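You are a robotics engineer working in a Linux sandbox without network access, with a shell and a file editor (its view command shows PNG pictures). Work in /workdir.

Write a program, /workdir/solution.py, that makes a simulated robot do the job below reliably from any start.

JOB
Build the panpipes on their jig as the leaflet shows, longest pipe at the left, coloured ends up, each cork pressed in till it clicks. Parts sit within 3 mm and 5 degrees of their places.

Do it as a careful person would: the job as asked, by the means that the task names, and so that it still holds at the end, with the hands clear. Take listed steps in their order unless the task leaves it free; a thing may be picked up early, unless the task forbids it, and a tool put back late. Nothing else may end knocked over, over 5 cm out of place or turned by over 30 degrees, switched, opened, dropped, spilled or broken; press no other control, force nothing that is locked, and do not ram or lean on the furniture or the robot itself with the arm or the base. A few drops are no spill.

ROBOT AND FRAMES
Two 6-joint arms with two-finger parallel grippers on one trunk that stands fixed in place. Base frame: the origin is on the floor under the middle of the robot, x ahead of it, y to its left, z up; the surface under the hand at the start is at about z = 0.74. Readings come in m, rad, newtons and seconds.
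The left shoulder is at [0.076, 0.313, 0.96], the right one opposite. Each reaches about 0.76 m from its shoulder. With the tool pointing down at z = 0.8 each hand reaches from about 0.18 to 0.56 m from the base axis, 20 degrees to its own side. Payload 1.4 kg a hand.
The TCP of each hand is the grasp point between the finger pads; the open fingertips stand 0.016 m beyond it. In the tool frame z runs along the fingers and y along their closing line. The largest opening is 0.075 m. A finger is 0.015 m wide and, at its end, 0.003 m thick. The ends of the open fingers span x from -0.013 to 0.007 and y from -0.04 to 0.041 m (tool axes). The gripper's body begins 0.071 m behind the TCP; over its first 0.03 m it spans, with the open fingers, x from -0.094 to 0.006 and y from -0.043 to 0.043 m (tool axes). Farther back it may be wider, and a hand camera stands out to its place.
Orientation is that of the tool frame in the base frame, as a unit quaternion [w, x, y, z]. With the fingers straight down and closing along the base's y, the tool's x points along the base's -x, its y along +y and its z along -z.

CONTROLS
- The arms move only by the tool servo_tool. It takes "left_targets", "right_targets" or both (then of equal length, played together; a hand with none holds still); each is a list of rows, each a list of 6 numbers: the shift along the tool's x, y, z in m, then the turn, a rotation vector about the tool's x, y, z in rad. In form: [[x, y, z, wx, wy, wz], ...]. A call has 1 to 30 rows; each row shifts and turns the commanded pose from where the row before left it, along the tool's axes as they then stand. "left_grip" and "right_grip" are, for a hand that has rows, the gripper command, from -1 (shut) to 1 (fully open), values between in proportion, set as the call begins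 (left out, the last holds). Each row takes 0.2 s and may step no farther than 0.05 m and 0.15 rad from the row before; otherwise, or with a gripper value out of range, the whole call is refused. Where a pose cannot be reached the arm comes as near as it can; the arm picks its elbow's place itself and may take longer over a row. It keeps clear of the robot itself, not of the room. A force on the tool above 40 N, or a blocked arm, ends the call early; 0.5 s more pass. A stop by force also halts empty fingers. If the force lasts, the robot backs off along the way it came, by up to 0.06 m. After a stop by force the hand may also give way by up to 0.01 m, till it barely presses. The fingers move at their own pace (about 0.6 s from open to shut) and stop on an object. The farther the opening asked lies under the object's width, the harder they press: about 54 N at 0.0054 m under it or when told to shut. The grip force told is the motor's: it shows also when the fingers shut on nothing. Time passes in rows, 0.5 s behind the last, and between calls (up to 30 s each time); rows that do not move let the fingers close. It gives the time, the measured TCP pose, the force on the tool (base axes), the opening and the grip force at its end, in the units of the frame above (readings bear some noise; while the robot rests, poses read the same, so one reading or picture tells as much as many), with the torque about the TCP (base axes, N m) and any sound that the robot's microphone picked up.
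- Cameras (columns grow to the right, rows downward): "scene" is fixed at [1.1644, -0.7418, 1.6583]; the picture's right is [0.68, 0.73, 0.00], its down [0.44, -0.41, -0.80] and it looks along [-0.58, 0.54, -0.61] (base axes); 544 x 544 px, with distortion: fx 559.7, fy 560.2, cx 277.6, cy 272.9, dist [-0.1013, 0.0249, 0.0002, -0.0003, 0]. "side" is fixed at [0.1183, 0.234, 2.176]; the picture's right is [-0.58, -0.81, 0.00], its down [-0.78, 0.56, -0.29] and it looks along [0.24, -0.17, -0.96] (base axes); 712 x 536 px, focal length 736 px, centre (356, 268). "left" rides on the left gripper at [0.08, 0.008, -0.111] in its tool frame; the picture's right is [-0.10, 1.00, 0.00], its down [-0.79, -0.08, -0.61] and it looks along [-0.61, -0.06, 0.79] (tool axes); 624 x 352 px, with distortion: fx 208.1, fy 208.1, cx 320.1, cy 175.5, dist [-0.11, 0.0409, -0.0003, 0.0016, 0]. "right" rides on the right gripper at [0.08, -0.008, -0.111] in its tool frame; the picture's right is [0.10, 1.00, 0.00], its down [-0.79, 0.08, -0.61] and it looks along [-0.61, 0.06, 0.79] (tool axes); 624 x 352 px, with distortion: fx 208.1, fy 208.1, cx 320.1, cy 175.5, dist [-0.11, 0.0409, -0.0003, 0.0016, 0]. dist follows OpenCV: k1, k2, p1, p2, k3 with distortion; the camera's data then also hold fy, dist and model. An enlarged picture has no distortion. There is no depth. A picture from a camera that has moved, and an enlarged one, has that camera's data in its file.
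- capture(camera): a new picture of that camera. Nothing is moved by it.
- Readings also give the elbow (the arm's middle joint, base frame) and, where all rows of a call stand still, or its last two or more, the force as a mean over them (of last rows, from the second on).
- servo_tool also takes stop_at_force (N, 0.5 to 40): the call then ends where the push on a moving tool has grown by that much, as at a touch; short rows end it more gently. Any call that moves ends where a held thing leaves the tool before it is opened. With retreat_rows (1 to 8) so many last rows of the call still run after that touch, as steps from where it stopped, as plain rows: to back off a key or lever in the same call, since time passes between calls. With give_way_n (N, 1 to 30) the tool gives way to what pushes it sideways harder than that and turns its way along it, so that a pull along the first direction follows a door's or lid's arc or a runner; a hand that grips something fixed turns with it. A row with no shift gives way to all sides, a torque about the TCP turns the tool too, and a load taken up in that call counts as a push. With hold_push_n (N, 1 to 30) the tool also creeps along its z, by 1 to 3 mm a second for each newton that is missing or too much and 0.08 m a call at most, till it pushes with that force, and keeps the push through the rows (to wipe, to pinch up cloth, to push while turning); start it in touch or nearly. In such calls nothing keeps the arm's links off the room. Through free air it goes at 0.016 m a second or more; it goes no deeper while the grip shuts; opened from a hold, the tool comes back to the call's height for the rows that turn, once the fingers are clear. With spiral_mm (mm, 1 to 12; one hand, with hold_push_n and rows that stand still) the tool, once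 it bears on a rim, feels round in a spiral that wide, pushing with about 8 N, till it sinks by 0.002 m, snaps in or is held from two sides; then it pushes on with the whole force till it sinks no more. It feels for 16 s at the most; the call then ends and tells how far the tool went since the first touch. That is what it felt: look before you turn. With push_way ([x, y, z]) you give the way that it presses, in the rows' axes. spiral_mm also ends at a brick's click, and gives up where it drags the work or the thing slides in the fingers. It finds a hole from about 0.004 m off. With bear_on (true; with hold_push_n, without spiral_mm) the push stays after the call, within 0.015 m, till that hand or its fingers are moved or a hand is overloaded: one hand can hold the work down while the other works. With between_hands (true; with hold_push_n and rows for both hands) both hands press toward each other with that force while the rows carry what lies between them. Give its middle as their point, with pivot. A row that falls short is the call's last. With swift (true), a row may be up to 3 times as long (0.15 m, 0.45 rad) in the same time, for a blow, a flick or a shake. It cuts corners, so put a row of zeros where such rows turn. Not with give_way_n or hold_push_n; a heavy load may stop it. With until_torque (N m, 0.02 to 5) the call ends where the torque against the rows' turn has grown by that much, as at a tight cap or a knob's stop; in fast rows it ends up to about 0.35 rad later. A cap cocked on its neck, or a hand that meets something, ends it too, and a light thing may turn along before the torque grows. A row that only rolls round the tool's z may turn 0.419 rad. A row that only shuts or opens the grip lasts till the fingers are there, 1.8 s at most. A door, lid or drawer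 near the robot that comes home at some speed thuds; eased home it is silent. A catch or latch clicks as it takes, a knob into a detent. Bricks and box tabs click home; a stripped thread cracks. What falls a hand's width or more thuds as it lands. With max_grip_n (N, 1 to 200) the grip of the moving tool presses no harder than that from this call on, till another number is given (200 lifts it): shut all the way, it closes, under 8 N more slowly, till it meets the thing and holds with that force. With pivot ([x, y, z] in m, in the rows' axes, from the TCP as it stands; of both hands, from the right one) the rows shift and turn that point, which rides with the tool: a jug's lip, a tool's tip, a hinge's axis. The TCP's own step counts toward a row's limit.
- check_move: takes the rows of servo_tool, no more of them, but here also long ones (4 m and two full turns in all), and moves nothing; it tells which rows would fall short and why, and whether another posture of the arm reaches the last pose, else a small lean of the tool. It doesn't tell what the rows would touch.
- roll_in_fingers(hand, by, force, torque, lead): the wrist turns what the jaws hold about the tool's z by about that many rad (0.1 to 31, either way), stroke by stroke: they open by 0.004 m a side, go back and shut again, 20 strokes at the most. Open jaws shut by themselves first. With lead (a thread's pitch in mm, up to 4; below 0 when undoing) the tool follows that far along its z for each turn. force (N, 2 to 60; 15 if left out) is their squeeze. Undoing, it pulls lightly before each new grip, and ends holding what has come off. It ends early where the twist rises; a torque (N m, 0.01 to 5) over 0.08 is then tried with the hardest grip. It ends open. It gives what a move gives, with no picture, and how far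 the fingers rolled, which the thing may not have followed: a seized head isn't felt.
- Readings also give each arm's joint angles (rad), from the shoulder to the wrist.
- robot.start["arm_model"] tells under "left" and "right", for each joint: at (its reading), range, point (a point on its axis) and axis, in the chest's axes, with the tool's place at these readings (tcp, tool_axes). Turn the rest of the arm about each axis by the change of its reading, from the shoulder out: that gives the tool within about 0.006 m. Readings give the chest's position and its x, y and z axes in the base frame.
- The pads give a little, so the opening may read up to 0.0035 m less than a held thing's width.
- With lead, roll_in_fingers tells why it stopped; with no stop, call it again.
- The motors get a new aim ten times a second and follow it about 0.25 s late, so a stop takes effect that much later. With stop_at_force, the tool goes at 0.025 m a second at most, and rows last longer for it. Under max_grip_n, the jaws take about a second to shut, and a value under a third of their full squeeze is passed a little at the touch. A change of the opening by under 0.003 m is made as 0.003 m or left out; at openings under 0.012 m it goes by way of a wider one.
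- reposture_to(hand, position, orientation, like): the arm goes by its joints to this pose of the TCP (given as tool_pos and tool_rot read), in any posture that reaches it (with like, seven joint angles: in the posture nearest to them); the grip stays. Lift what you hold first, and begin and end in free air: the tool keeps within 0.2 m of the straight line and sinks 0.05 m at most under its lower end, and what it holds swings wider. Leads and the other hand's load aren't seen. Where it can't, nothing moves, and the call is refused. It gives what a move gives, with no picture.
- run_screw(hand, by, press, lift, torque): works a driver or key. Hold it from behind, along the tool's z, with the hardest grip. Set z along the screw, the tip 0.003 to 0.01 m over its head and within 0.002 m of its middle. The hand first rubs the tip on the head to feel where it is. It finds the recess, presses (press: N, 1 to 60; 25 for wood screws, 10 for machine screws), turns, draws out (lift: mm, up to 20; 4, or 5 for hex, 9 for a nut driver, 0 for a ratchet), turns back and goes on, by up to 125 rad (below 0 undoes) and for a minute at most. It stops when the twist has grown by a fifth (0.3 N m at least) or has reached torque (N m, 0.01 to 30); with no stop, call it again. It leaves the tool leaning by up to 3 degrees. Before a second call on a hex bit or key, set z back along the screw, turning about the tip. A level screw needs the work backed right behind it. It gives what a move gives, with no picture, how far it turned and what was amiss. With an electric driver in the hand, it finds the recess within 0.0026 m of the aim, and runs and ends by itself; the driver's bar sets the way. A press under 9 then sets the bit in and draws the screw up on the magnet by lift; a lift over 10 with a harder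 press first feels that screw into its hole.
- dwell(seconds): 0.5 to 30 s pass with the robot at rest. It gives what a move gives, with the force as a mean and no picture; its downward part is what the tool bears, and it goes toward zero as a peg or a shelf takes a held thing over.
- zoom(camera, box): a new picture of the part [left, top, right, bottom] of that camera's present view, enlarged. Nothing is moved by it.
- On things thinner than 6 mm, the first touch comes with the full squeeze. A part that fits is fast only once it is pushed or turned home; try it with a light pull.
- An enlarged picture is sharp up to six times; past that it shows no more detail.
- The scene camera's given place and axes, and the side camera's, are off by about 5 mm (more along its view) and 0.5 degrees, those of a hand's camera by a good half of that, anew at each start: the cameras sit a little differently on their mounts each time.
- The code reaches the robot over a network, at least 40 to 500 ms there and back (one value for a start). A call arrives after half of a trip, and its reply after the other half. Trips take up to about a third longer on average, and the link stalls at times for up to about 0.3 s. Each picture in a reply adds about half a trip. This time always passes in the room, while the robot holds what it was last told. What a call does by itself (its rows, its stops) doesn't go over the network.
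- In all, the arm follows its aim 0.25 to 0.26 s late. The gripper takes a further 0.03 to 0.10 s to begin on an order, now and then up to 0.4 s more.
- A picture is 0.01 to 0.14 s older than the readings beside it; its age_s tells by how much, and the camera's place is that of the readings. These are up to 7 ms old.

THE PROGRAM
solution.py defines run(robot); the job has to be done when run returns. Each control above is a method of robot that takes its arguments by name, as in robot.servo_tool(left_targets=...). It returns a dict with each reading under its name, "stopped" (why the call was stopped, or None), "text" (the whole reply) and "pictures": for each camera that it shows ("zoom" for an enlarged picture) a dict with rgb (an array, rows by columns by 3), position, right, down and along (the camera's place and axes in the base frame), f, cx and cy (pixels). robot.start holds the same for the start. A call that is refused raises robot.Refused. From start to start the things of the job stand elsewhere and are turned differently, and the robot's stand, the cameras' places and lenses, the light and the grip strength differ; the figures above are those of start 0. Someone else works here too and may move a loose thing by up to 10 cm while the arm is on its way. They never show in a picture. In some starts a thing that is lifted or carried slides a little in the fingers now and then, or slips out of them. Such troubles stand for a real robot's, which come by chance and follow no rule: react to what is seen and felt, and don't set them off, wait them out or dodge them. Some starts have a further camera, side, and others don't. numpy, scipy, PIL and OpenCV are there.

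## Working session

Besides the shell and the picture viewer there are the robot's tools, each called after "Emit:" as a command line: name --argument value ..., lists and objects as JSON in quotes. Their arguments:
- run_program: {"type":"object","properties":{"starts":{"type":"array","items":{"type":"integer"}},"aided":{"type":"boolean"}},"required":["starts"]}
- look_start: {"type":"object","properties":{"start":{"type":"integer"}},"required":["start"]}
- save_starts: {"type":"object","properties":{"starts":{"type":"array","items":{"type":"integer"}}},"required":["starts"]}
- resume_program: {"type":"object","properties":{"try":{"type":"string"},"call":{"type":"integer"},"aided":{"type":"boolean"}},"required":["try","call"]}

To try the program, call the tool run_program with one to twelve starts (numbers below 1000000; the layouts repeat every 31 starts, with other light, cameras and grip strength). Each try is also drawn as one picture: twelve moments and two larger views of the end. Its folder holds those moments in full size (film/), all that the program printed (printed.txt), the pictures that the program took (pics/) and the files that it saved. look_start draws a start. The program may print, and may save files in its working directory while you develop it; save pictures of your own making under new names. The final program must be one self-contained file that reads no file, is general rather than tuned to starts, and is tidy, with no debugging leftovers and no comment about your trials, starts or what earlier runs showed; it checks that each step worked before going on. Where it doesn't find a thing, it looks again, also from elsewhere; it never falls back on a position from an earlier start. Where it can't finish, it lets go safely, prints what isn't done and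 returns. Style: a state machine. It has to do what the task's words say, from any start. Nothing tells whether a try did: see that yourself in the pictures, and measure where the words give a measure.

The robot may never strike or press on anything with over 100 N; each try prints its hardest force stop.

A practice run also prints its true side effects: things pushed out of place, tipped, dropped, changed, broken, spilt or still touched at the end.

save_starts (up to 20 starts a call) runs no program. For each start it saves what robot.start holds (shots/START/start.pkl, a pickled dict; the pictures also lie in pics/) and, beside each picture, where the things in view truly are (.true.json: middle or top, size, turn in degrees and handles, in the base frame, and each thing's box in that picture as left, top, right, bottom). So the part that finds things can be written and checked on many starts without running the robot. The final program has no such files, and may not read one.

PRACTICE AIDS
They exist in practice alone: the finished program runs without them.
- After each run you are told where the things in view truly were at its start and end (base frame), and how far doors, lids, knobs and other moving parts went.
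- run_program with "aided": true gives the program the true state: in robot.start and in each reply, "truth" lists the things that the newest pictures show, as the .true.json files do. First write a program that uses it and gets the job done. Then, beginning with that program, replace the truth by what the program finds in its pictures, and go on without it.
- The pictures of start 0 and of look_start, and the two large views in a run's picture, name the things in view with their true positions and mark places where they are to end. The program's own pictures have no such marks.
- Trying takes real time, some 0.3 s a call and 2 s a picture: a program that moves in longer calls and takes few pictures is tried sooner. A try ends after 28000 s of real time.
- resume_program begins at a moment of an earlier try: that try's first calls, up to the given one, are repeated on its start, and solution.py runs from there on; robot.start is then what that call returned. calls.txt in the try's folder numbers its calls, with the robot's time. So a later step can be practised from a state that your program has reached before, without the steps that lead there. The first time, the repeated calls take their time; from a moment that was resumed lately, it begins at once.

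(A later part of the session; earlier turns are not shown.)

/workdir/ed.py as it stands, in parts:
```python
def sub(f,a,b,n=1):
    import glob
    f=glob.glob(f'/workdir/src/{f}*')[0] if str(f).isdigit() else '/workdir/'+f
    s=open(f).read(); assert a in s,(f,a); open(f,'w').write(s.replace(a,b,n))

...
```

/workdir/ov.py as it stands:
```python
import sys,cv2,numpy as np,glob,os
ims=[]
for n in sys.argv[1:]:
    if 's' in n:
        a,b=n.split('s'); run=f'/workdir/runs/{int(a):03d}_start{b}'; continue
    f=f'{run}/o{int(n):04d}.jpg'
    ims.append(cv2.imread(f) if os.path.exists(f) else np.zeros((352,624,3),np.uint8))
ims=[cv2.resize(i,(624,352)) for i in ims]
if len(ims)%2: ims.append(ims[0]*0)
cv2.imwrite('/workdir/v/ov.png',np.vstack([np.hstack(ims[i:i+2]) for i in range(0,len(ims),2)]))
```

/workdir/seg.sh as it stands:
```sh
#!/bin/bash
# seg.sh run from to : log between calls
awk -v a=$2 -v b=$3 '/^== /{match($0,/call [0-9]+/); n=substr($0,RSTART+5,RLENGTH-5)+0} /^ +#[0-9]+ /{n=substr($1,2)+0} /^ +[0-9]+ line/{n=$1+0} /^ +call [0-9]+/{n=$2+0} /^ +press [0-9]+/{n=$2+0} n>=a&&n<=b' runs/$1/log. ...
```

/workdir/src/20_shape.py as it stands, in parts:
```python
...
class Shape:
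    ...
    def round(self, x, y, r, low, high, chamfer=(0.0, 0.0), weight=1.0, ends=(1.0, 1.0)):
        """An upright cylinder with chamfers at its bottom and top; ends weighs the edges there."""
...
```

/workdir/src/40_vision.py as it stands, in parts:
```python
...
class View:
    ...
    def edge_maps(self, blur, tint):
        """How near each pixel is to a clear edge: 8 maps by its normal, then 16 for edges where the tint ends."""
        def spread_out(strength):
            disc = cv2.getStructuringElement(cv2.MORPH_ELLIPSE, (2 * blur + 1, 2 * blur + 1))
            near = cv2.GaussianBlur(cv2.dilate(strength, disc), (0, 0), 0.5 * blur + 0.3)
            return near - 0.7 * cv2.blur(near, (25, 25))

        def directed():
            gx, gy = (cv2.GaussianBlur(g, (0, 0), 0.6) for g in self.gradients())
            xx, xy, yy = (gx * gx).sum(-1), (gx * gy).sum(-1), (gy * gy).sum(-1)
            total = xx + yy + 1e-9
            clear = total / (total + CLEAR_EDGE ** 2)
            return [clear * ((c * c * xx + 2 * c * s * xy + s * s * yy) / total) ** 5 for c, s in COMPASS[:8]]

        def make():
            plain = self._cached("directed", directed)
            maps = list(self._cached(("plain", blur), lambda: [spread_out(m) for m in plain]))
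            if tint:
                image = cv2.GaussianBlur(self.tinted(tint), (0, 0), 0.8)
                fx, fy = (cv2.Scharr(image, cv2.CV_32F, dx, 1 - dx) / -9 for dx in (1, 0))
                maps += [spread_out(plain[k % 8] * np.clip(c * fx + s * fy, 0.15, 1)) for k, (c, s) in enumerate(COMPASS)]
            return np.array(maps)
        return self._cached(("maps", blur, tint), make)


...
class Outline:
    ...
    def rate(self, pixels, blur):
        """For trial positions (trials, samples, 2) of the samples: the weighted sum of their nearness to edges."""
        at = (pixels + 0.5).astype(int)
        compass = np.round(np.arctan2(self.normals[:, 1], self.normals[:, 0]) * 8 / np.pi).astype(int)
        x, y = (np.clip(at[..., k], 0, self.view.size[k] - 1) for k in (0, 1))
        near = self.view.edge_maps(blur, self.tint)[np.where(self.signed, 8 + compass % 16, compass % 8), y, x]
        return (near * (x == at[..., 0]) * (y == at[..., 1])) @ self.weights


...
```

```bash
cd /workdir; cat src/80_job* src/90_run*
```

```text
# ---------------------------------------------------------------- the job

GRIP_FORCE, PRESS_FORCES = 30, np.arange(4.0, 35.0, 3.0)
JIG_ZONE, BACK_ZONE = (0.33, 0.64, -0.18, 0.32), (0.6, 0.95, -0.25, 0.38)
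LEFT_ZONE, RIGHT_ZONE = (0.21, 0.76, 0.0, 0.54), (0.21, 0.76, -0.42, 0.1)
SEARCH_SPOTS = [(x, y) for x, ys in ((0.29, (0.25, -0.2, 0.03)), (0.68, (0.33, -0.15, 0.1)), (0.48, (-0.12, 0.1, -0.34, 0.34)),
                                     (0.29, (0.46, -0.42)), (0.64, (0.52, -0.38))) for y in ys]
NUDGED, ASKEW = spread((1.5, 1.5, 0.3), (0.3, 0.3, 3)), spread((3, 3, 3), (10, 10, 10))
UNSEATED = spread((0.7, 0.7, 3), (1, 1, 0.5))
RETRY_OFFSETS = np.array([(0, 0, 0), (0, 0, 0), (1, 0, 0), (-1, 0, 0), (0, 1, 0), (0, -1, 0)]) * MM
PLACE_TOLERANCE, TURN_TOLERANCE = 2.5 * MM, 3.5 * DEG
MOST_SETBACKS, MOST_PRESSES = 12, 4


def in_hand(part, shifts, turns):
    """A covariance that is given in the tool's axes, for a part that is held."""
    return carry_spread(spread(shifts, turns), inv(part.local))


def slips(part):
    """By how much a held part may have slid between the pads: a little, or much."""
    return [in_hand(part, np.array((3, 0.4, 3)) * size, np.array((1, 4, 1)) * size) for size in (0.6, 2.5)]


def nudges(thing, slacks=(NUDGED, ASKEW)):
    """By how much a loose thing may have moved since it was seen."""
    return [carry_spread(slack, pose(thing.pose[:3, :3].T)) for slack in slacks]


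def misplacement(part, berth):
    """How far a part is from its place in a berth, at the worse of its two ends along y, and by what angle it leans."""
    poses = inv(berth.pose) @ part.pose @ part.grips[0].turns
    ends = (part.shape.low + part.shape.high) / 2 + np.outer((-1, 1), EY * part.shape.high[1])
    return np.linalg.norm(apply(poses, ends) - ends, axis=-1).max(1).min(), angle_between(poses[0, :3, 2], EZ)


def sits_right(part):
    """Whether a part is in its berth, but for the height by which a cork stands proud till it has clicked."""
    distance, angle = misplacement(part, part.berth)
    return distance < PLACE_TOLERANCE + 0.003 * (part.shape is CORK and not part.clicked) and angle < TURN_TOLERANCE


class Job:
    """The state machine. Each state is a method that returns the name of the next state, or None at the end."""

    def __init__(self, robot):
        self.world = w = World(robot)
        self.refused = robot.Refused
        self.steps = [([part], w.homes[part]) for part in [w.plain] + w.pipes[3::-1] + w.pipes[4:] + [w.strap]]
        self.steps += [(w.corks, [mouth]) for mouth in w.mouths]
        self.state, self.trouble, self.setbacks, self.least_left = "survey", None, 0, np.inf
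        self.move, self.seat, self.sought, self.counted, self.unseen = NO_MOVE, None, None, False, []

    def advance(self):
        """Run one state. Setbacks are counted since the last progress."""
        try:
            self.state = getattr(self, self.state)()
        except (Mishap, self.refused) as trouble:
            self.setbacks, self.trouble = self.setbacks + 1, str(trouble)
            self.state = "recover" if self.setbacks < MOST_SETBACKS + 4 else "finish"

    def open_steps(self):
        return [(parts, berths) for parts, berths in self.steps if not any(part.berth in berths for part in parts)]

    def undone(self):
        w = self.world
        return ([f"{parts[0].name} is not on {berths[0].base.name}" for parts, berths in self.open_steps()]
                + [f"the cork in {cork.parent.name} has not clicked" for cork in w.corks if cork.placed and not cork.clicked])

    # ------------------------------------------------------------ looking

    def park(self, arm):
        side = SIDE[arm.hand]
        T = pose(tool_rotation(side * 20 * DEG, 15 * DEG), (0.25, 0.42 * side, 1.03))
        if norm(arm.pose[:3, 3] - T[:3, 3]) > 0.03:
            arm.travel(T, self.world.space(arm))

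    def draw_back(self, arm, least=0.0):
        """Raise a hand into the clear."""
        height = max(0.01 * (len(self.world.space(arm).way_up(arm.chain.q)) - 1), least)
        if height:
            arm.rise(height)

    def look_at(self, points, subjects=(), distance=0.22, arm=None):
        """Take a picture of the points from a new place, with the nearer arm."""
        w = self.world
        arm = arm or min((a for a in w.arms if not a.load), key=lambda a: norm(arm_base(a.hand) - points.mean(0)))
        if not w.other(arm).load:
            self.park(w.other(arm))
        arm.travel(w.vantage(arm, points, subjects, distance), w.space(arm))
        view = w.picture(arm, points, 0.03)
        w.measure_all(view, (w.jig, w.stand, w.block))
        return view

    def survey(self):
        """Look over the table from above with both hands' cameras."""
        w = self.world
        for arm in w.arms:
            side = SIDE[arm.hand]
            arm.travel(pose(tool_rotation(-12 * side * DEG, 25 * DEG), (0.27, 0.04 + 0.2 * side, 1.08)), w.space(arm))
        for arm in w.arms:
            w.measure_fingers(w.picture(arm, arm.fingertips(), 0.03), arm)
        for arm, zone, things in ((w.left, JIG_ZONE, [w.jig]), (w.right, JIG_ZONE, [w.jig]),
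                                  (w.left, LEFT_ZONE, [w.stand, w.plain, w.strap]), (w.right, RIGHT_ZONE, [w.block, w.plain, w.strap]),
                                  (w.left, BACK_ZONE, [w.leaflet]), (w.right, BACK_ZONE, [w.leaflet])):
            view = w.picture(arm, corners_of(zone, 0.25 * (zone is BACK_ZONE)))
            for thing in things:
                w.measure(view, thing) if thing.known else w.find(view, thing, zone)
        return "choose"

    def count_corks(self):
        """Look round the block for the corks, from up to three sides."""
        w, self.counted = self.world, True
        for cork in w.corks:
            if cork.parent is w.block:
                w.forget(cork)
        for turn, margin in enumerate((0.14, 0.2, 0.14)):
            region = around(w.block.middle, margin)
            view = self.look_at(corners_of(region), w.corks, 0.26) if turn else w.picture(w.right, corners_of(region))
            w.measure_all(view, [w.block] + w.corks)
            if w.locate(view, w.corks, region):
                break
        return "choose"

    def search(self):
        """Look for a thing where it was last seen and round there, then all over the table."""
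        w, thing = self.world, self.sought
        self.counted &= thing is not w.block
        likely = thing.last_seen if thing.last_seen is not None else w.block.middle if thing in w.corks else None
        near = [] if likely is None else [likely[:2] + step for step in [(0, 0), (0, 0)] + list(0.14 * COMPASS[::4] @ [[1, 1], [-1, 1]])]
        for spot in near + SEARCH_SPOTS * 2:
            region = around(spot, 0.13)
            if spot[0] > NEAR_EDGE and w.locate(self.look_at(corners_of(region), distance=0.28), [thing], region):
                return "choose"
        self.trouble = f"the {thing.name} is not to be found"
        return "finish"

    def choose(self):
        """Decide what comes next."""
        w, self.move = self.world, NO_MOVE
        left = len(self.open_steps()) + len(self.undone())
        if left < self.least_left:
            self.least_left, self.setbacks, w.left.shunned, w.right.shunned = left, 0, [], []
        if self.setbacks >= MOST_SETBACKS:
            return "finish"
        self.sought = next((t for t in (w.jig, w.stand, w.block, w.plain, w.strap) if not t.known), None)
        if self.sought:
            return "search"
        if not self.counted:
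            return "count_corks"
        if not self.open_steps():
            return "inspect" if all(cork.clicked for cork in w.corks) else "press"
        parts, berths = self.open_steps()[0]
        loose = [part for part in parts if part.known and not part.placed]
        self.move = plan_move(w, loose, berths) if loose else NO_MOVE
        if self.move.arm:
            return "approach"
        self.sought = next((part for part in parts if not part.known), None)
        if self.sought:
            return "search"
        self.move = NO_MOVE._replace(part=loose[RANDOM.integers(len(loose))])
        raise Mishap(f"no hand can take the {parts[0].name}")

    # ------------------------------------------------------------ taking a part

    def approach(self):
        """Bring the open fingers over the part, and make sure that it is still there, unless other things hide it."""
        w = self.world
        _, arm, part, hold, grips, _ = self.move
        opening = grips.width + PICK_PLAY
        self.park(w.other(arm))
        arm.travel(raised(part.pose @ hold, 0.04), w.space(arm, (opening, arm.gap)), opening=opening, max_grip_n=200)
        for height in (0.02, 0.007):
            view = w.picture(arm, np.vstack([part.corners(), arm.fingertips()]), 0.02)
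            w.measure_fingers(view, arm)
            doubtful = part
            if part.parent not in (w.stand, w.block):
                w.measure_all(view, (w.jig, w.stand, w.block))
            elif not w.follow([view], part.parent, nudges(part.parent, [NUDGED])):
                doubtful = part.parent
            found = w.follow([view], part, [UNSEATED] if part.berth else nudges(part))
            if not found and (doubtful is not part or w.in_sight(view, part) > 1.3 * ENOUGH_SEEN):
                w.forget(doubtful)
                raise Mishap(f"the {doubtful.name} is not where it was")
            if not np.isfinite(w.space(arm, [opening - 2], [part], alone=True).cost(part.pose @ hold, PICK_WAY, least=0)):
                self.setbacks, self.trouble = self.setbacks + 1, f"the fingers have no room at the {part.name}"
                return "choose"
            arm.glide(raised(part.pose @ hold, height), 1.0, 0.006)
        return "grasp"

    def grasp(self):
        """Shut the fingers on the part and lift it."""
        w = self.world
        _, arm, part, hold, grips, _ = self.move
        arm.glide(part.pose @ hold, 1.0, 0.004)
        arm.set_fingers(0, max_grip_n=GRIP_FORCE)
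        if not grips.fits(arm.gap):
            raise Mishap(f"the fingers did not close on the {part.name}")
        rise = (part.berth.way if part.berth else PICK_WAY)[-1, 2, 3]
        w.put(part, arm.tool, inv(arm.pose) @ part.pose, np.eye(6))
        w.belief.restart(part, in_hand(part, (0.8, 0.6, 0.8), (0.7, 1.5, 1.0)))
        arm.load, start, w.heard["thud"] = part, arm.pose, 0
        for share in (0.35, 1.0):
            arm.line(raised(start, share * rise), 0.006)
            arm.trim(0.6)
        self.check_hold()
        return "carry"

    def check_hold(self, look=True):
        """Make sure that the part is still between the fingers, and see how it sits there."""
        w = self.world
        _, arm, part, _, grips, _ = self.move
        if not grips.fits(arm.gap):
            raise Mishap(f"the {part.name} has slipped out of the fingers")
        if look and not grips.rough:
            view = w.picture(arm, np.vstack([part.corners(), arm.fingertips()]))
            w.measure_fingers(view, arm)
            if not w.follow([view], part, slips(part)):
                w.belief.loosen(part, slips(part)[0] / 4)

    # ------------------------------------------------------------ putting it in

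    def seat_pose(self):
        return self.move.berth.pose @ self.seat

    def tool_goal(self, passage, height, offset=np.zeros(3)):
        """The tool's pose that holds the part at a height above its seat, in its stance for a gate."""
        return shift(offset) @ self.move.berth.lift(passage, height) @ self.seat_pose() @ inv(self.move.part.local)

    def marks(self, passage):
        """A gate's marks in the part's own frame."""
        return apply(inv(self.seat), passage.marks)

    def zone(self, passage):
        """The points round a gate that have to be seen."""
        centres = apply(raised(self.move.berth.pose, passage.height), passage.marks)
        return (centres[:, None] + list(itertools.product((-0.012, 0.012), repeat=3))).reshape(-1, 3)

    def seat_costs(self, berth, least):
        """For each of the held part's turns: the cost of putting it into the berth like that."""
        _, arm, part, _, grips, _ = self.move
        space = self.world.space(arm, grips.gaps(RELEASE_PLAY), alone=True)
        return space.cost(berth.pose @ grips.turns @ inv(part.local), berth.way, least=least)

    def carry(self):
        """Take the part to above its berth, and let the other hand's camera watch."""
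        w = self.world
        _, arm, part, _, grips, berth = self.move
        costs = self.seat_costs(berth, -0.001)
        if not np.isfinite(costs.min()):
            return "set_aside"
        self.seat = grips.turns[costs.argmin()]
        self.park(w.other(arm))
        arm.travel(self.tool_goal(berth.gates[0], berth.entry + 0.016), w.space(arm))
        self.check_hold(look=berth.lying)
        if not berth.lying:
            watcher = w.other(arm)
            points = np.vstack([self.zone(passage) for passage in berth.gates])
            post = w.vantage(watcher, points, [part, berth.base, w.jig], 0.2, self.tool_goal(berth.gates[-1], 0))
            watcher.travel(post, w.space(watcher))
            self.watch(berth.gates[0], fingers=True)
            if not np.isfinite(self.seat_costs(berth, -0.001)[costs.argmin()]):
                raise Mishap(f"the {part.name} has slid in the fingers")
        return "insert"

    def set_aside(self):
        """The part can't go in as it is held: find a spare berth for it, to take it anew."""
        berths = spare_berths(self.world, self.move.part, 150)
        costs = [self.seat_costs(berth, 0.001).min() + berth.lying * 2 for berth in berths]
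        if not np.isfinite(min(costs)):
            raise Mishap(f"there is no place to put the {self.move.part.name} down")
        self.move = self.move._replace(berth=berths[np.argmin(costs)])
        return "carry"

    def watch(self, passage, fingers=False):
        """Measure the part against its berth with both cameras."""
        w = self.world
        _, arm, part, _, _, berth = self.move
        self.check_hold(look=False)
        w.belief.loosen(part, in_hand(part, 0.1, 0.1))
        margin, zone = 0.015 if part in w.corks else 0.03, self.zone(passage)
        views = [w.picture(arm, np.vstack([zone, part.corners()]), margin), w.picture(w.other(arm), zone, margin)]
        if fingers:
            w.measure_fingers(views[0], arm)
        for view in views:
            w.measure_all(view, w.landmarks(berth))
        if not w.follow(views, part, slips(part)):
            raise Mishap(f"the {part.name} is not seen over its place")

    def standing(self, passage):
        """How far the worst of a gate's marks is beside its line, and how far the highest is above its place in the seat."""
        marks = self.marks(passage)
        offsets = apply(self.move.part.pose, marks) - apply(self.move.berth.lift(passage, 0) @ self.seat_pose(), marks)
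        return np.linalg.norm(offsets[:, :2], axis=1).max(), offsets[:, 2].max()

    def pass_gate(self, passage, stop):
        """Line the part up above a gate and lower it through; where it rests on the rim, lift it and try anew."""
        arm, part = self.move.arm, self.move.part
        for offset in RETRY_OFFSETS:
            for above in (0.006, 0.0025):
                points = apply(part.local, self.marks(passage))
                arm.glide(self.tool_goal(passage, passage.height + above, offset), 0.9, 0.004, points, tries=3)
                self.watch(passage) if above > 0.003 else None
            for below in (0.001, 0.004, 0.0055):
                if self.standing(passage)[1] > passage.height - 0.0028:
                    arm.line(self.tool_goal(passage, max(passage.height - below, stop), offset), 0.002, points.mean(0))
            self.watch(passage)
            aside, height = self.standing(passage)
            if aside < 0.004 and height < passage.height - 0.0018:
                return
        raise Mishap(f"the {part.name} does not go in")

    def insert(self):
        """Lower the part through its gates, down to its seat."""
        w = self.world
        _, arm, part, _, _, berth = self.move
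        stop = 0.0015 if part in w.corks and berth.final else -0.0012
        if berth.lying:
            arm.glide(self.tool_goal(NO_GATE, 0.006), 1.5, 0.004)
            arm.line(self.tool_goal(NO_GATE, stop), 0.002)
            return "release"
        for passage in berth.gates:
            self.pass_gate(passage, stop)
        while self.standing(passage)[1] > stop + 0.002:
            height = max(self.standing(passage)[1] - 0.01, stop)
            arm.line(self.tool_goal(passage, height), 0.003, apply(part.local, self.marks(passage)).mean(0))
            if self.standing(passage)[1] > height + 0.0035:
                raise Mishap(f"the {part.name} sticks on its way down")
            if height == stop:
                break
        return "release"

    def release(self):
        """Let go, draw the hand out upward, and look whether the part sits where it should."""
        w = self.world
        _, arm, part, _, grips, berth = self.move
        arm.set_fingers(grips.width + RELEASE_PLAY, max_grip_n=200)
        arm.load = None
        self.setbacks += not berth.final
        if berth.base:
            w.seat(part, berth)
        else:
            w.put_on_table(part, berth.seat @ self.seat, spread((2, 2, 0.15), (0.08, 0.08, 3)))
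        self.draw_back(arm, 0.035)
        if w.heard["thud"]:
            w.forget(part)
            raise Mishap(f"the {part.name} has fallen")
        if not berth.base:
            self.look_again(part, w.picture(arm, part.corners(), 0.04))
            return "choose"
        views = [w.picture(eye, part.corners(), 0.02) for eye in (arm, w.other(arm))]
        if not self.verify(part, views) and not self.verify(part, [self.look_at(part.corners(), [part])]):
            w.forget(part)
            raise Mishap(f"the {part.name} is not seen in its place")
        if part.berth is None:
            raise Mishap(f"the {part.name} does not sit right")
        return "choose"

    def look_again(self, part, view):
        """See where a part that isn't built in lies now, or forget it."""
        w = self.world
        if not (w.follow([view], part, [UNSEATED] if part.berth else nudges(part)) and w.measure(view, part, SURE_FIT)):
            w.forget(part)

    def verify(self, part, views):
        """Measure a part in its berth; if it is out of place there, it loses the berth. Tells whether it was seen."""
        w = self.world
        for view in views:
            w.measure_all(view, [thing for thing in w.landmarks(part.berth) if thing is not part])
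        agreed = w.follow(views, part, [UNSEATED, 9 * UNSEATED], POOR_FIT)
        seen = agreed and part.pose[2, 3] > part.berth.pose[2, 3] - PLACE_TOLERANCE
        if seen and not sits_right(part):
            part.berth = None
        return seen

    # ------------------------------------------------------------ finishing

    def press(self):
        """Press a cork home with the shut fingertips, till it clicks; one that stays silent may have clicked on going in."""
        w = self.world
        cork = min((cork for cork in w.corks if not cork.clicked), key=lambda cork: (cork.presses, w.mouths.index(cork.berth)))
        cork.presses += 1
        if cork.presses > MOST_PRESSES:
            return "finish"
        cost, arm, hold, point = plan_press(w, cork)
        if not np.isfinite(cost):
            raise Mishap("no hand can press the cork")
        self.park(w.other(arm))
        arm.travel(raised(cork.pose @ hold, 0.015), w.space(arm), opening=0, max_grip_n=200)
        view = w.picture(arm, np.vstack([cork.corners(), cork.parent.corners()]), 0.02)
        w.measure_fingers(view, arm)
        w.measure_all(view, w.landmarks(cork.berth))
        arm.glide(raised(cork.pose @ hold, 0.004), 1.0, 0.004, [point])
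        clicked_before = cork.presses > 1 and w.heard["click"] > sum(each.clicked for each in w.corks)
        cork.clicked = arm.bear_down(cork.pose @ hold, point, PRESS_FORCES) or clicked_before
        arm.rise(0.011)
        if not cork.clicked:
            raise Mishap(f"the cork in {cork.parent.name} does not click")
        return "choose"

    def inspect(self):
        """Look over the finished panpipes from several sides, till each part has been seen in its place."""
        w = self.world
        self.unseen = list(w.parts)
        for arm in w.arms * 3:
            if self.unseen:
                view = self.look_at(np.vstack([part.corners() for part in self.unseen]), self.unseen, 0.22, arm)
                self.unseen = [part for part in self.unseen if not (w.measure(view, part) and sits_right(part))]
        return "finish"

    def recover(self):
        """Draw back upward, and go on from what the fingers still hold."""
        w = self.world
        _, arm, part, _, grips, _ = self.move
        if arm and arm.load and not grips.fits(arm.gap):
            w.forget(part)
            arm.load = None
        if arm and not arm.load and arm.gap < grips.width + 3:
            arm.set_fingers(grips.width + PICK_PLAY, max_grip_n=200)
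        for each in w.arms:
            each.shunned.append(each.goal)
            self.draw_back(each)
        if arm and arm.load:
            return "set_aside" if self.setbacks % 4 == 3 or self.setbacks >= MOST_SETBACKS else "carry"
        if part and part.known and not part.placed:
            self.look_again(part, self.look_at(part.corners(), [part]))
        return "choose"

    def finish(self):
        """Set down what is still held, and take the hands away."""
        for arm in self.world.arms:
            with contextlib.suppress(Mishap, self.refused):
                if arm.load:
                    arm.set_down()
                self.park(arm)
        return None


def run(robot):
    job = Job(robot)
    while job.state:
        job.advance()
    undone = job.undone()
    print(f"Not finished ({job.trouble}): " + "; ".join(undone) if undone else "The panpipes are built.")
    if job.unseen:
        print("The last look could not confirm: " + ", ".join(part.name for part in job.unseen))
```

```bash
cd /workdir; ls runs/031_start78 | grep -v "^o0" | head -40; tail -12 runs/031_start78/log.txt | cut -c1-220; tail -5 runs/031_start78/calls.txt | cut -c1-250; cat runs/031_start78/printed.txt | tail -5; cat debug.py restore.py
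```

```text
calls.txt
ck0010.pkl
ck0016.pkl
ck0031.pkl
ck0035.pkl
ck0063.pkl
ck0080.pkl
ck0084.pkl
ck0102.pkl
ck0116.pkl
ck0120.pkl
ck0139.pkl
ck0154.pkl
ck0158.pkl
ck0176.pkl
ck0190.pkl
ck0194.pkl
ck0212.pkl
ck0226.pkl
ck0231.pkl
ck0249.pkl
ck0265.pkl
ck0269.pkl
ck0287.pkl
ck0301.pkl
ck0305.pkl
ck0322.pkl
ck0337.pkl
ck0341.pkl
ck0354.pkl
ck0355.pkl
ck0360.pkl
ck0379.pkl
ck0394.pkl
ck0397.pkl
ck0403.pkl
ck0419.pkl
ck0424.pkl
film
film.png
   #433 pipe 2 0.90/66 [-0.0 -0.0 -0.1 -0.0 -0.1 0.0] sd[0.3 0.5 0.2 0.2 0.1 0.2]
   #433 pipe 6 0.88/26 [0.0 0.0 0.0 0.0 0.1 0.0] sd[0.3 0.5 0.3 0.2 0.2 0.3]
   #434 jig 0.89/122 [0.4 -0.1 -0.1 -0.0 -0.0 -0.0] sd[0.1 0.3 0.3 0.1 0.1 0.1]
   #434 pipe 1 0.95/60 [-0.2 0.1 0.1 -0.0 -0.0 0.0] sd[0.1 0.4 0.2 0.1 0.1 0.1]
   #434 pipe 8 0.85/40 [-0.3 0.1 -0.2 -0.1 -0.1 -0.0] sd[0.2 0.4 0.3 0.3 0.2 0.3]
   #434 pipe 7 0.73/34 [-0.3 0.0 -0.1 -0.1 0.2 -0.0] sd[0.2 0.4 0.3 0.2 0.2 0.2]
   #434 pipe 5 0.93/29 [-0.3 -0.0 0.1 0.1 0.3 0.0] sd[0.2 0.3 0.3 0.2 0.1 0.2]
   #434 pipe 6 0.90/26 [-0.2 -0.0 -0.0 -0.0 0.2 -0.0] sd[0.2 0.3 0.3 0.2 0.2 0.2]
   #434 pipe 3 0.85/23 [-0.0 -0.0 -0.0 -0.0 0.0 0.0] sd[0.2 0.3 0.3 0.1 0.1 0.2]
   #434 pipe 4 0.90/21 [-0.1 -0.0 -0.0 -0.0 0.0 0.0] sd[0.2 0.3 0.3 0.1 0.1 0.2]
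   #434 pipe 2 0.98/13 BAD [-0.1 0.0 -0.0 0.0 0.0 0.0] sd[0.2 0.3 0.3 0.1 0.1 0.1]
   #433 strap band 0.91/239 [0.0 0.1 -0.1 -0.0 0.0 -0.0] sd[0.1 0.1 0.1 0.1 0.2 0.1]
430 767.5 s servo_tool
431 769.2 s servo_tool
432 771.0 s servo_tool
433 771.2 s zoom
434 771.5 s zoom


# ================= development hooks (not part of the final program)
import time as _time, pickle as _pickle, os as _os, builtins as _b, traceback as _tb
np.set_printoptions(precision=2, suppress=True, linewidth=200)
DBG = dict(n=0, view=None, items=[], notes=[], calls=0, t0=_time.time(), log=[], events=[])
_log = open('log.txt', 'w')
def print(*a):
    _log.write(' '.join(str(x) for x in a) + '\n'); _log.flush()
def _mem():
    import resource
def mm(v): return np.round(np.asarray(v) * 1000, 1)
def fmt(step): return '[' + ' '.join(f'{v:.1f}' for v in np.r_[step[:3] / MM, step[3:] / DEG]) + ']'
def desc(T): return f"h{yaw_of(np.cross(T[:3,1],EZ))/DEG:.0f}/t{np.arccos(np.clip(-T[2,2],-1,1))/DEG:.0f}"
def _flush():
    view = DBG['view']
    if view is None: return
    im = view.rgb[:, :, ::-1].copy()
    for pixels, good in DBG['items']:
        q = np.round(pixels).astype(int); im[q[:, 1], q[:, 0]] = (0, 255, 0) if good else (0, 0, 255)
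    for k, t in enumerate([f"#{view.number}"] + DBG['notes']):
        cv2.putText(im, t, (3, 12 + 12 * k), 0, 0.38, (0, 0, 0), 3); cv2.putText(im, t, (3, 12 + 12 * k), 0, 0.38, (255, 255, 255), 1)
    cv2.imwrite(f"o{view.number:04d}.jpg", im, [1, 85])
_SEEN = {}
def _note(view, name, shape, fit, good, others, before=None):
    items, notes = _SEEN.setdefault(view.number, ([], []))
    for old in [n for n in _SEEN if n < view.number - 6]: del _SEEN[old]
    DBG.update(view=view, items=items, notes=notes)
    if fit is None or fit.seen == 0: return
    DBG['items'].append((Outline(view, shape, fit.pose, others, limit=3000).pixels, good))
    step = fmt(to_step(inv(before) @ fit.pose)) if before is not None else ''
    step += ' sd' + fmt(np.sqrt(np.diag(fit.cov)))
    DBG['notes'].append(f"{name} {fit.share:.2f}/{fit.seen:.0f}")
    if (name != 'fingers' or not good) and not (name == 'cork' and fit.share < 0.3 and DBG['job'].state in ('count_corks', 'search')): print(f"   #{view.number} {name} {fit.share:.2f}/{fit.seen:.0f} {'' if good else 'BAD '}{step}")
    _flush()
def _hook():
    picture, fit_frame, find, servo, follow, advance, line, watch = Arm.picture, World.fit_frame, World.find, Arm.servo, World.follow, Job.advance, Arm.line, Job.watch
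    def picture2(self, *a, **k):
        view = picture(self, *a, **k); DBG['calls'] += 1; view.number = DBG['calls']; return view
    def fit_frame2(self, view, frame, shape, others, *a, **k):
        frozen = copy.copy(view.update()); before = frame.pose
        fit = fit_frame(self, view, frame, shape, others, *a, **k)
        _note(frozen, getattr(frame, 'name', 'fingers'), shape, fit, bool(fit), others, before); return fit
    def follow2(self, views, thing, *a, **k):
        before = thing.local; good = follow(self, views, thing, *a, **k); step = to_step(inv(before) @ thing.local)
        if not good or norm(step[:3]) > 0.001 or norm(step[3:]) > 1.5 * DEG: print('   follow', thing.name, good, fmt(step))
        return good
    catch_up = World.catch_up
    def catch_up2(self, views, thing, mover, trials):
        before = mover.pose; moved = catch_up(self, views, thing, mover, trials)
        if moved and mover is not thing: print('   ARM JUMP', fmt(to_step(inv(before) @ mover.pose)))
        return moved
    World.catch_up = catch_up2
    def find2(self, view, thing, *a, **k):
        frozen = copy.copy(view.update()); shape, others = self.looks_of(thing); t = _time.time()
        good = find(self, view, thing, *a, **k)
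        fit = refine(shape, thing.pose, [view.update()], spread(0.1, 0.1), others, widths=(0.9,)) if good else None
        _note(copy.copy(view), 'find ' + thing.name, shape, fit, good, others)
        if good: print('      at', mm(thing.middle), f'yaw {yaw_of(thing.pose[:3, 2 if thing in self.corks + self.pipes else 0]) / DEG:.0f} {_time.time() - t:.1f}s')
        return good
    def servo2(self, aims, *a, **k):
        before = self.reply
        try: servo(self, aims, *a, **k)
        finally:
            if self.reply is not before:
                DBG['calls'] += 1
                DBG['log'].append(dict(n=DBG['calls'], hand=self.hand, aim=self.aim, read=self.read, rows=len(aims), how=k, force=self.force, torque=np.array(self.reply[self.hand + '_ft_torque']), joints=self.reply[self.hand + '_joint angles'], gap=self.gap, clock=self.reply['clock'], true=self.pose, stopped=self.reply['stopped'], lead=self.lead.copy(), state=DBG['job'].state))
                odd = [l for l in self.reply['text'].splitlines() if not l.startswith(('clock', 'left_', 'right_', 'chest', 'stops so far', 'left joints allow', 'right joints allow'))]
                if odd: print('   call', DBG['calls'], 'TEXT', odd)
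                job = DBG['job']
                if job.state == 'press' and self.force[2] > 2: print('     press', DBG['calls'], 'at', mm(self.pose[:3, 3]), 'force', self.force, 'lag', (joint_angles(self.hand, self.aim)[0] - self.chain.read_q) / DEG)
    def line2(self, T, stride=0.008, point=(0, 0, 0), **k):
        line(self, T, stride, point, **k); job = DBG['job']
        if job.state in ('insert', 'grasp', 'approach', 'press'):
            h = f"h={(T @ job.move.part.local)[2, 3] / MM - job.seat_pose()[2, 3] / MM:.1f}" if job.state == 'insert' else ''
            print('    ', DBG['calls'], 'line', h, 'err', mm(apply(self.pose, point) - apply(T, point)), 'turn', rot_vector(self.pose[:3, :3] @ T[:3, :3].T) / DEG, 'F', self.force, 'gap', self.gap)
    def watch2(self, passage, **k):
        watch(self, passage, **k); m = self.marks(passage)
        print(f'  gate {passage.height / MM:.0f}: part vs seat', mm(apply(self.move.part.pose, m) - apply(self.seat_pose(), m)).ravel(), 'turn', rot_vector(self.move.part.pose[:3, :3] @ self.seat_pose()[:3, :3].T) / DEG)
    def advance2(self):
        DBG['job'] = self; state, trouble = self.state, self.trouble; self.trouble = None
        if state in ('choose', 'carry', 'insert', 'press', 'recover'): checkpoint(self)
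        print(f"== {state} (call {DBG['calls']}, {_time.time() - DBG['t0']:.0f}s) mem {_mem()}")
        advance(self)
        mishap = self.trouble; self.trouble = mishap or trouble
        if mishap: print('!! MISHAP', self.trouble); DBG['events'].append(f"{DBG['calls']} {state}: {self.trouble[:90]}")
        if self.state == 'search': DBG['events'].append(f"{DBG['calls']} search {self.sought.name}")
        if self.state == 'approach':
            m = self.move; print(f"## {m.part.name} at {mm(m.part.middle)} cost {m.cost:.1f} {m.arm.hand} w{m.grips.width:.0f} {desc(m.part.pose @ m.hold)} -> {m.berth.base.name if m.berth.base else 'table'} {mm(m.berth.pose[:3, 3])} {m.berth.price or ''}{'' if m.berth.final else 'DETOUR'}")
        if state == 'carry' and self.state == 'insert': print('   holding', desc(self.move.arm.pose), 'watcher at', mm(self.world.other(self.move.arm).camera.pose[:3, 3]))
        if state == 'release' and self.move.part.berth: print('   sits', mm(misplacement(self.move.part, self.move.part.berth)[0]))
        if globals().get('STOP') and STOP(self): checkpoint(self); self.state = None
    Arm.picture, World.fit_frame, World.find, Arm.servo, World.follow, Job.advance, Arm.line, Job.watch = picture2, fit_frame2, find2, servo2, follow2, advance2, line2, watch2
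_hook()
def _named():
    named = {k: v for k, v in globals().items() if isinstance(v, Shape) or isinstance(v, type) and v.__module__ == Shape.__module__ or k in ('Move', 'Gate')}
    named.update({f'pipe{k}': v for k, v in enumerate(PIPES)})
    return named
def checkpoint(job):
    ids = {id(v): k for k, v in _named().items()}; robot = job.world.left.robot
    class P(_pickle.Pickler):
        def persistent_id(self, o):
            if o is robot: return 'robot'
            if o is job.refused: return 'refused'
            if isinstance(o, View): return 'lens' + ('left' if o is job.world.left.lens else 'right')
            if isinstance(o, dict) and 'pictures' in o and o['pictures']: return ('reply', {k: v for k, v in o.items() if k != 'pictures'})
            if isinstance(o, Grips): return ('grips', o.width, len(o.prices))
            return ids.get(id(o))
    with open(f"ck{DBG['calls']:04d}.pkl", 'wb') as f: P(f).dump((job, DBG['calls']))
    if not _os.path.exists('lens.pkl'): _pickle.dump({'lens' + a.hand: {k: v for k, v in vars(a.lens).items() if k != 'rgb'} for a in job.world.arms}, open('lens.pkl', 'wb'))
RESTORE
_run = run
def run(robot):
    try:
        if globals().get('RESUME'):
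            job = restore(RESUME, robot)
            while job.state: job.advance()
            print(job.trouble, job.undone())
        else: _run(robot)
    except Exception: print(_tb.format_exc()); _b.print(_tb.format_exc()[-600:])
    finally:
        _pickle.dump(DBG['log'], open('log.pkl', 'wb'))
        _b.print(f"calls {DBG['calls']} real {_time.time() - DBG['t0']:.0f}s cpu {_time.process_time():.0f}s mem {_mem()} open {len(DBG['job'].open_steps())} clicked {sum(c.clicked for c in DBG['job'].world.corks)} unseen {[p.name for p in DBG['job'].unseen]}", *DBG['events'][:14], sep='\n')
def restore(path, robot):
    import pickle, os
    named = {k: v for k, v in globals().items() if isinstance(v, (Shape, type))}
    named.update({f'pipe{k}': v for k, v in enumerate(PIPES)}); named.update(robot=robot, refused=getattr(robot, 'Refused', KeyError), grips=None)
    for k, v in pickle.load(open(os.path.dirname(path) + '/lens.pkl', 'rb')).items(): named[k] = View.__new__(View); vars(named[k]).update(v)
    class U(pickle.Unpickler):
        def persistent_load(self, k): return (k[1] if k[0] == 'reply' else k) if isinstance(k, tuple) else named[k]
    job, calls = U(open(path, 'rb')).load(); w = job.world
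    if 'DBG' in globals(): DBG['calls'] = calls
    old = job.move.part.grips if job.move and job.move.part else []
    for part, fresh in zip(w.parts, [new_band('', PLAIN_BAND)] + [new_pipe(k) for k in range(8)] + [new_band('', STRAP_BAND)] + [new_cork()] * 8): part.grips = fresh.grips; part.presses = getattr(part, 'presses', 0)
    if not hasattr(job, 'setbacks'): job.setbacks, job.least_left, job.counted, job.move = 0, np.inf, True, NO_MOVE
    if job.move.grips: job.move = job.move._replace(grips=job.move.part.grips[old.index(job.move.grips)])
    if not hasattr(job, 'unseen'):
        job.unseen = []
        for b in w.stand_pegs + w.jig_pegs + w.holes + w.mouths + list(w.homes.values()):
            b.price = 0; b.gates = [gate(g.height / MM, g.marks / MM, g[2][1] / MM) for g in b.gates]
        w.homes = {p: [b] for p, b in w.homes.items()}; w.homes[w.strap] += [strap_posts(w.jig, (13, 6), 0.6), strap_posts(w.jig, (25, 14, 8), 1.2)]
        job.steps = [(p, w.homes[p[0]] if p[0] in w.homes else [b]) for p, b in job.steps]
        if job.move.berth and job.move.berth.lying: job.move.berth.gates = (NO_GATE,)
    w.heard = collections.Counter(getattr(w, 'heard', ()))
    for arm in w.arms: arm.heard = w.heard; arm.goal = getattr(arm, 'goal', arm.read); arm.shunned = getattr(arm, 'shunned', []); arm.chain.correct(np.zeros(12))
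    return job
```

```bash
cd /workdir; ls -la --time-style=full-iso runs/031_start78 | grep -v " o0\| ck0"; ls -la --time-style=full-iso runs/031_start78/o043* runs/031_start78/pics | tail -8; du -sh runs/031_start78 runs; df -h /workdir /tmp; dmesg 2>/dev/null | tail -20; cat runs/031_start78/printed.txt | tail
```

```text
total 25160
drwxr-xr-x  4 agent agent    4096 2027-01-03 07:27:03.219129935 +0000 .
drwxr-xr-x 90 agent agent    4096 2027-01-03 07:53:29.295196833 +0000 ..
-rw-r--r--  1 agent agent    9001 1970-01-01 00:00:00.000000000 +0000 calls.txt
drwxr-xr-x  2 agent agent    4096 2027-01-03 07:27:03.171129933 +0000 film
-rw-r--r--  1 agent agent 1356433 1970-01-01 00:00:00.000000000 +0000 film.png
-rw-r--r--  1 agent agent     978 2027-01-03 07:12:09.834142743 +0000 lens.pkl
-rw-r--r--  1 agent agent   54859 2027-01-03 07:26:21.587128179 +0000 log.txt
drwxr-xr-x  2 agent agent   12288 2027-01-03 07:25:59.534558921 +0000 pics
-rw-r--r--  1 agent agent       0 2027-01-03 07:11:33.722330124 +0000 printed.txt
-rw-r--r--  1 agent agent  121483 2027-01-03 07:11:33.404534217 +0000 solution.py
-rw-r--r-- 1 agent agent    201 1970-01-01 00:00:00.000000000 +0000 478_zoom.json
-rw-r--r-- 1 agent agent 361214 1970-01-01 00:00:00.000000000 +0000 478_zoom.png
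-rw-r--r-- 1 agent agent    200 1970-01-01 00:00:00.000000000 +0000 480_zoom.json
-rw-r--r-- 1 agent agent 279560 1970-01-01 00:00:00.000000000 +0000 480_zoom.png
-rw-r--r-- 1 agent agent    198 1970-01-01 00:00:00.000000000 +0000 484_zoom.json
-rw-r--r-- 1 agent agent 358449 1970-01-01 00:00:00.000000000 +0000 484_zoom.png
-rw-r--r-- 1 agent agent    199 1970-01-01 00:00:00.000000000 +0000 485_zoom.json
-rw-r--r-- 1 agent agent 287736 1970-01-01 00:00:00.000000000 +0000 485_zoom.png
73M	runs/031_start78
2.5G	runs
Filesystem      Size  Used Avail Use% Mounted on
/dev/vda        252G  4.2G   78G   6% /
/dev/vda        252G  4.2G   78G   6% /
```

```bash
cd /workdir; for d in runs/031_*; do echo $d $(stat -c %y $d/log.txt | cut -c12-19) $(stat -c %y $d/ck0010.pkl | cut -c12-19) $(du -sm $d | cut -f1) $(head -1 $d/printed.txt); done
```

```text
runs/031_start63 07:39:31 07:12:43 145 calls 952 real 1659s cpu 112s open 0 clicked 8 unseen []
runs/031_start64 07:39:48 07:12:59 138 calls 918 real 1658s cpu 111s open 0 clicked 8 unseen []
runs/031_start66 07:38:28 07:13:00 125 calls 887 real 1578s cpu 110s open 0 clicked 8 unseen []
runs/031_start68 07:39:06 07:12:43 146 calls 948 real 1635s cpu 111s open 0 clicked 8 unseen []
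runs/031_start70 07:41:43 07:12:52 165 calls 995 real 1778s cpu 129s open 0 clicked 8 unseen []
runs/031_start72 07:38:29 07:12:57 129 calls 879 real 1580s cpu 106s open 0 clicked 8 unseen []
runs/031_start73 07:40:17 07:12:45 129 calls 841 real 1706s cpu 112s open 0 clicked 8 unseen []
runs/031_start74 07:40:37 07:12:10 131 calls 899 real 1744s cpu 113s open 0 clicked 8 unseen []
runs/031_start76 07:45:25 07:12:45 147 calls 949 real 2015s cpu 116s open 0 clicked 8 unseen []
runs/031_start77 07:38:14 07:12:00 141 calls 890 real 1601s cpu 118s open 0 clicked 8 unseen []
runs/031_start78 07:26:21 07:12:09 73
runs/031_start80 07:43:46 07:12:02 167 calls 1037 real 1933s cpu 123s open 0 clicked 8 unseen []
```

```bash
cd /workdir; cp -r src old/src_0800; cat ed.py; python3 - <<'E'
from ed import *
sub(40,'''            return near - 0.7 * cv2.blur(near, (25, 25))''','''            return np.round(100 * near - 70 * cv2.blur(near, (25, 25))).astype(np.int8)''')
sub(40,'''"""How near each pixel is to a clear edge: 8 maps by its normal, then 16 for edges where the tint ends."""''','''"""How near (per cent) each pixel is to a clear edge: 8 maps by its normal, then 16 for edges where the tint ends."""''')
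sub(40,'''(y == at[..., 1])) @ self.weights''','''(y == at[..., 1])) @ self.weights / 100''')
E
./seg.sh 031_start80 244 300 170
```

```text
def sub(f,a,b,n=1):
    import glob
    f=glob.glob(f'/workdir/src/{f}*')[0] if str(f).isdigit() else '/workdir/'+f
    s=open(f).read(); assert a in s,(f,a); open(f,'w').write(s.replace(a,b,n))

def between(n,a,b,new):
    import glob
    f=glob.glob(f'/workdir/src/{n}_*.py')[0]; s=open(f).read(); assert s.count(a)==1,(a,s.count(a)); i=s.index(a); j=s.index(b,i+1) if b else len(s)
    open(f,'w').write(s[:i]+new+s[j:])
 #244 jig 0.80/20 [1.0 -0.1 0.1 0.1 -0.1 -0.1]
 #244 pipe 4 0.87/39 [0.0 0.8 -0.5 0.1 -0.1 -0.0]
 #245 jig 0.88/210 [-0.2 -0.1 -0.1 -0.0 0.1 -0.0]
 #245 pipe 4 0.96/116 [0.2 0.0 -0.0 0.0 -0.0 -0.0]
 #244 pipe 5 0.78/56 [-0.2 0.3 0.3 -0.1 0.1 -0.0]
 #245 pipe 5 0.95/105 [0.3 0.1 0.2 -0.1 -0.1 -0.0]
 sits 0.4
== choose (call 245, 457s)
## pipe 6 at [449.2 356.3 796.9] cost 1.8 right w18 h61/t75 -> jig [470.2 6.8 760.3] 
== approach (call 245, 457s)
 #248 pipe stand 0.66/59 [0.5 -1.1 3.4 0.1 -0.2 0.1]
 #248 pipe 6 0.75/20 [-0.2 -0.2 0.2 0.1 0.0 0.1]
 249 line err [ 1.2 -0.1 -0.9] turn [ 0.07 0.38 -0.15] F [-3. -3.2 0.3] gap 27
 250 line err [-0.1 -1.1 -4.1] turn [-0.28 0.3 0.09] F [-4.8 -8.7 0.9] gap 27
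 251 line err [ 0.3 -0. 0.3] turn [-0.05 0.05 0.22] F [-1.2 -2.3 -0.1] gap 27
 #252 pipe stand 0.55/131 [0.1 -0.6 0.9 0.0 -0.1 -0.2]
 #252 pipe 6 0.43/30 BAD [0.1 -0.0 0.0 0.0 0.3 -0.0]
 follow pipe 6 False [0.0 0.0 0.0 0.0 0.0 0.0]
!! MISHAP the pipe 6 is not where it was
== recover (call 252, 471s)
== choose (call 252, 471s)
== search (call 252, 471s)
 #256 pipe stand 0.76/179 [-0.8 -0.5 0.9 0.2 -0.0 0.1]
 #256 pipe 6 0.11/142 BAD [1.1 -0.6 0.2 -0.1 -0.2 -0.0]
 #256 pipe 6 0.11/139 BAD [0.5 0.2 0.1 0.2 0.3 0.1]
 #256 pipe 6 0.11/137 BAD [1.5 -0.6 0.2 0.0 -0.1 -0.1]
 #256 pipe 6 0.12/74 BAD [0.8 0.7 0.3 0.3 -0.1 -0.1]
 #256 pipe 6 0.05/130 BAD [0.9 0.2 0.2 -0.1 -0.1 0.1]
 #256 pipe 6 0.85/128 [-0.6 0.3 -0.1 0.4 0.4 -0.0]
== choose (call 256, 482s)
## pipe 6 at [448.9 355.2 796.9] cost 2.3 right w18 h61/t75 -> jig [469.8 6. 760.3] 
== approach (call 256, 482s)
 #260 pipe stand 0.67/81 [0.4 0.0 1.0 0.1 -0.1 -0.3]
 #260 pipe 6 0.60/42 [0.2 -0.1 0.0 0.1 -0.0 -0.0]
 261 line err [-0. -0.3 1.4] turn [-0.15 -0.17 0.18] F [ 0. -0.5 0.5] gap 27
 #262 pipe stand 0.53/130 [-0.1 -0.8 0.7 -0.1 -0.1 -0.0]
 #262 pipe 6 0.41/30 BAD [0.2 -0.0 -0.0 0.0 0.0 -0.0]
 follow pipe 6 False [0.0 0.0 0.0 0.0 0.0 0.0]
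!! MISHAP the pipe 6 is not where it was
== recover (call 262, 495s)
== choose (call 262, 495s)
== search (call 262, 495s)
 #266 jig 0.65/151 [-5.0 0.1 -5.2 0.4 0.3 -0.3]
 #266 pipe stand 0.79/162 [-0.8 -0.9 -1.6 -0.6 0.1 0.1]
 #266 cork block 0.84/91 [1.2 0.2 -1.5 0.2 -0.1 0.1]
 #266 pipe 6 0.23/54 BAD [0.1 0.1 -1.5 -0.2 0.2 0.0]
 #266 pipe 6 0.44/111 BAD [0.2 1.1 0.7 0.1 0.1 0.1]
 #266 pipe 6 0.05/112 BAD [0.2 -0.1 -0.2 -0.1 0.0 -0.0]
 #266 pipe 6 0.08/97 BAD [0.4 -0.2 -0.4 -0.0 0.0 -0.0]
 #266 pipe 6 0.26/103 BAD [1.2 1.3 -0.2 -0.0 0.0 0.0]
 #266 pipe 6 0.79/123 [0.4 0.0 -0.1 0.0 -0.2 -0.0]
== choose (call 266, 506s)
## pipe 6 at [449.1 354.7 796.9] cost 3.3 right w18 h60/t75 -> jig [469.6 5.4 760.3] 
== approach (call 266, 506s)
 #270 pipe stand 0.62/105 [0.0 -0.5 1.2 0.1 -0.0 -0.2]
 #270 pipe 6 0.58/42 [0.0 -0.1 0.1 0.1 0.1 -0.0]
 271 line err [ 0.2 -1.2 1.1] turn [-0.08 0.06 -0.02] F [-0.2 -0.6 0.1] gap 27
 272 line err [ 0.3 -0.4 -0.2] turn [-0. 0.11 0.07] F [-2.8 -3.9 1.1] gap 27
 #273 pipe stand 0.55/131 [-0.0 -0.5 0.1 0.0 -0.1 -0.0]
 #273 pipe 6 0.42/31 BAD [-0.1 0.0 -0.0 -0.0 0.2 -0.0]
 follow pipe 6 False [0.0 0.0 0.0 0.0 0.0 0.0]
!! MISHAP the pipe 6 is not where it was
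== recover (call 273, 520s)
== choose (call 273, 520s)
== search (call 273, 520s)
 #277 pipe stand 0.75/213 [-0.0 -1.2 0.9 -0.2 -0.3 0.2]
 #277 pipe 6 0.11/133 BAD [-0.7 0.3 -0.0 -0.0 -0.6 0.0]
 #277 pipe 6 0.14/117 BAD [0.6 0.0 0.1 0.0 -0.4 0.0]
 #277 pipe 6 0.08/138 BAD [0.9 0.6 0.5 -0.1 -0.1 0.0]
 #277 pipe 6 0.08/70 BAD [0.7 0.9 0.3 0.2 0.1 -0.0]
 #277 pipe 6 0.05/117 BAD [0.3 -0.1 -0.0 0.0 0.2 0.0]
 #277 pipe 6 0.87/88 [-0.4 0.1 0.1 0.2 0.3 -0.0]
== choose (call 277, 532s)
## pipe 6 at [448.9 354.4 796.9] cost 4.0 right w18 h60/t75 -> jig [469.5 5.1 760.3] 
== approach (call 277, 532s)
 #281 pipe stand 0.61/110 [0.1 0.2 1.3 0.2 -0.0 -0.1]
 #281 pipe 6 0.54/42 [0.2 -0.1 0.0 0.0 0.0 -0.0]
 282 line err [ 0.1 -0.3 0.6] turn [-0.31 0.06 0.09] F [-2.1 -4.5 1.3] gap 27
 #283 pipe stand 0.52/130 [0.0 -0.5 -0.0 0.0 -0.0 -0.0]
 #283 pipe 6 0.40/30 BAD [0.1 -0.1 0.0 0.0 0.1 -0.0]
 follow pipe 6 False [0.0 0.0 0.0 0.0 0.0 0.0]
!! MISHAP the pipe 6 is not where it was
== recover (call 283, 546s)
== choose (call 283, 546s)
== search (call 283, 546s)
 #287 pipe stand 0.76/175 [0.6 0.3 0.8 0.3 -0.1 0.1]
 #287 pipe 6 0.10/139 BAD [1.3 -0.1 0.3 -0.1 0.0 0.0]
 #287 pipe 6 0.10/122 BAD [0.9 -0.2 0.1 0.0 -0.5 0.0]
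 #287 pipe 6 0.11/141 BAD [1.1 0.3 0.6 -0.1 -0.0 -0.0]
 #287 pipe 6 0.06/137 BAD [1.0 0.4 0.2 0.1 -0.0 -0.1]
 #287 pipe 6 0.06/130 BAD [1.0 0.4 0.1 -0.1 0.3 0.1]
 #287 pipe 6 0.87/120 [-0.5 0.2 -0.0 0.4 0.5 -0.0]
== choose (call 287, 557s)
## pipe 6 at [448.9 354.1 796.9] cost 2.5 left w18 h-90/t21 -> jig [470. -37. 760.5] DETOUR
== approach (call 287, 558s)
 #290 pipe stand 0.81/215 [-0.5 -0.8 -0.8 -0.5 -0.2 -0.4]
 #290 pipe 6 0.87/142 [-0.3 0.2 -0.1 -0.1 0.2 -0.0]
 291 line err [-0.4 0.1 -1.1] turn [ 0.07 -0.01 -0.01] F [ 1.1 -0.4 1.4] gap 27
 #292 pipe stand 0.83/204 [0.6 -0.7 -0.4 -0.2 -0.1 -0.2]
 #292 pipe 6 0.88/141 [-0.1 0.1 -0.3 -0.0 0.2 -0.0]
 293 line err [ 0.1 0.6 -0.4] turn [ 0.14 -0.08 0.18] F [0. 0.3 0.2] gap 27
== grasp (call 293, 570s)
 294 line err [0.1 0.1 0.3] turn [-0.12 0.35 0.24] F [-0.4 -0.6 1.1] gap 27
 297 line err [ 0.4 0.2 -1.8] turn [-0.05 0.19 -0.02] F [ 0.1 1.4 -0.9] gap 16
 298 line err [0.9 0.3 0.1] turn [-0.13 -0.01 -0.25] F [ 0.1 0. -1. ] gap 16
 #299 pipe 6 0.90/103 [0.1 0.6 -0.3 0.2 0.4 0.2]
== carry (call 299, 579s)
```

```bash
cd /workdir; python3 ov.py 31s80 248 252 256 260
```

```text
(no output)
```

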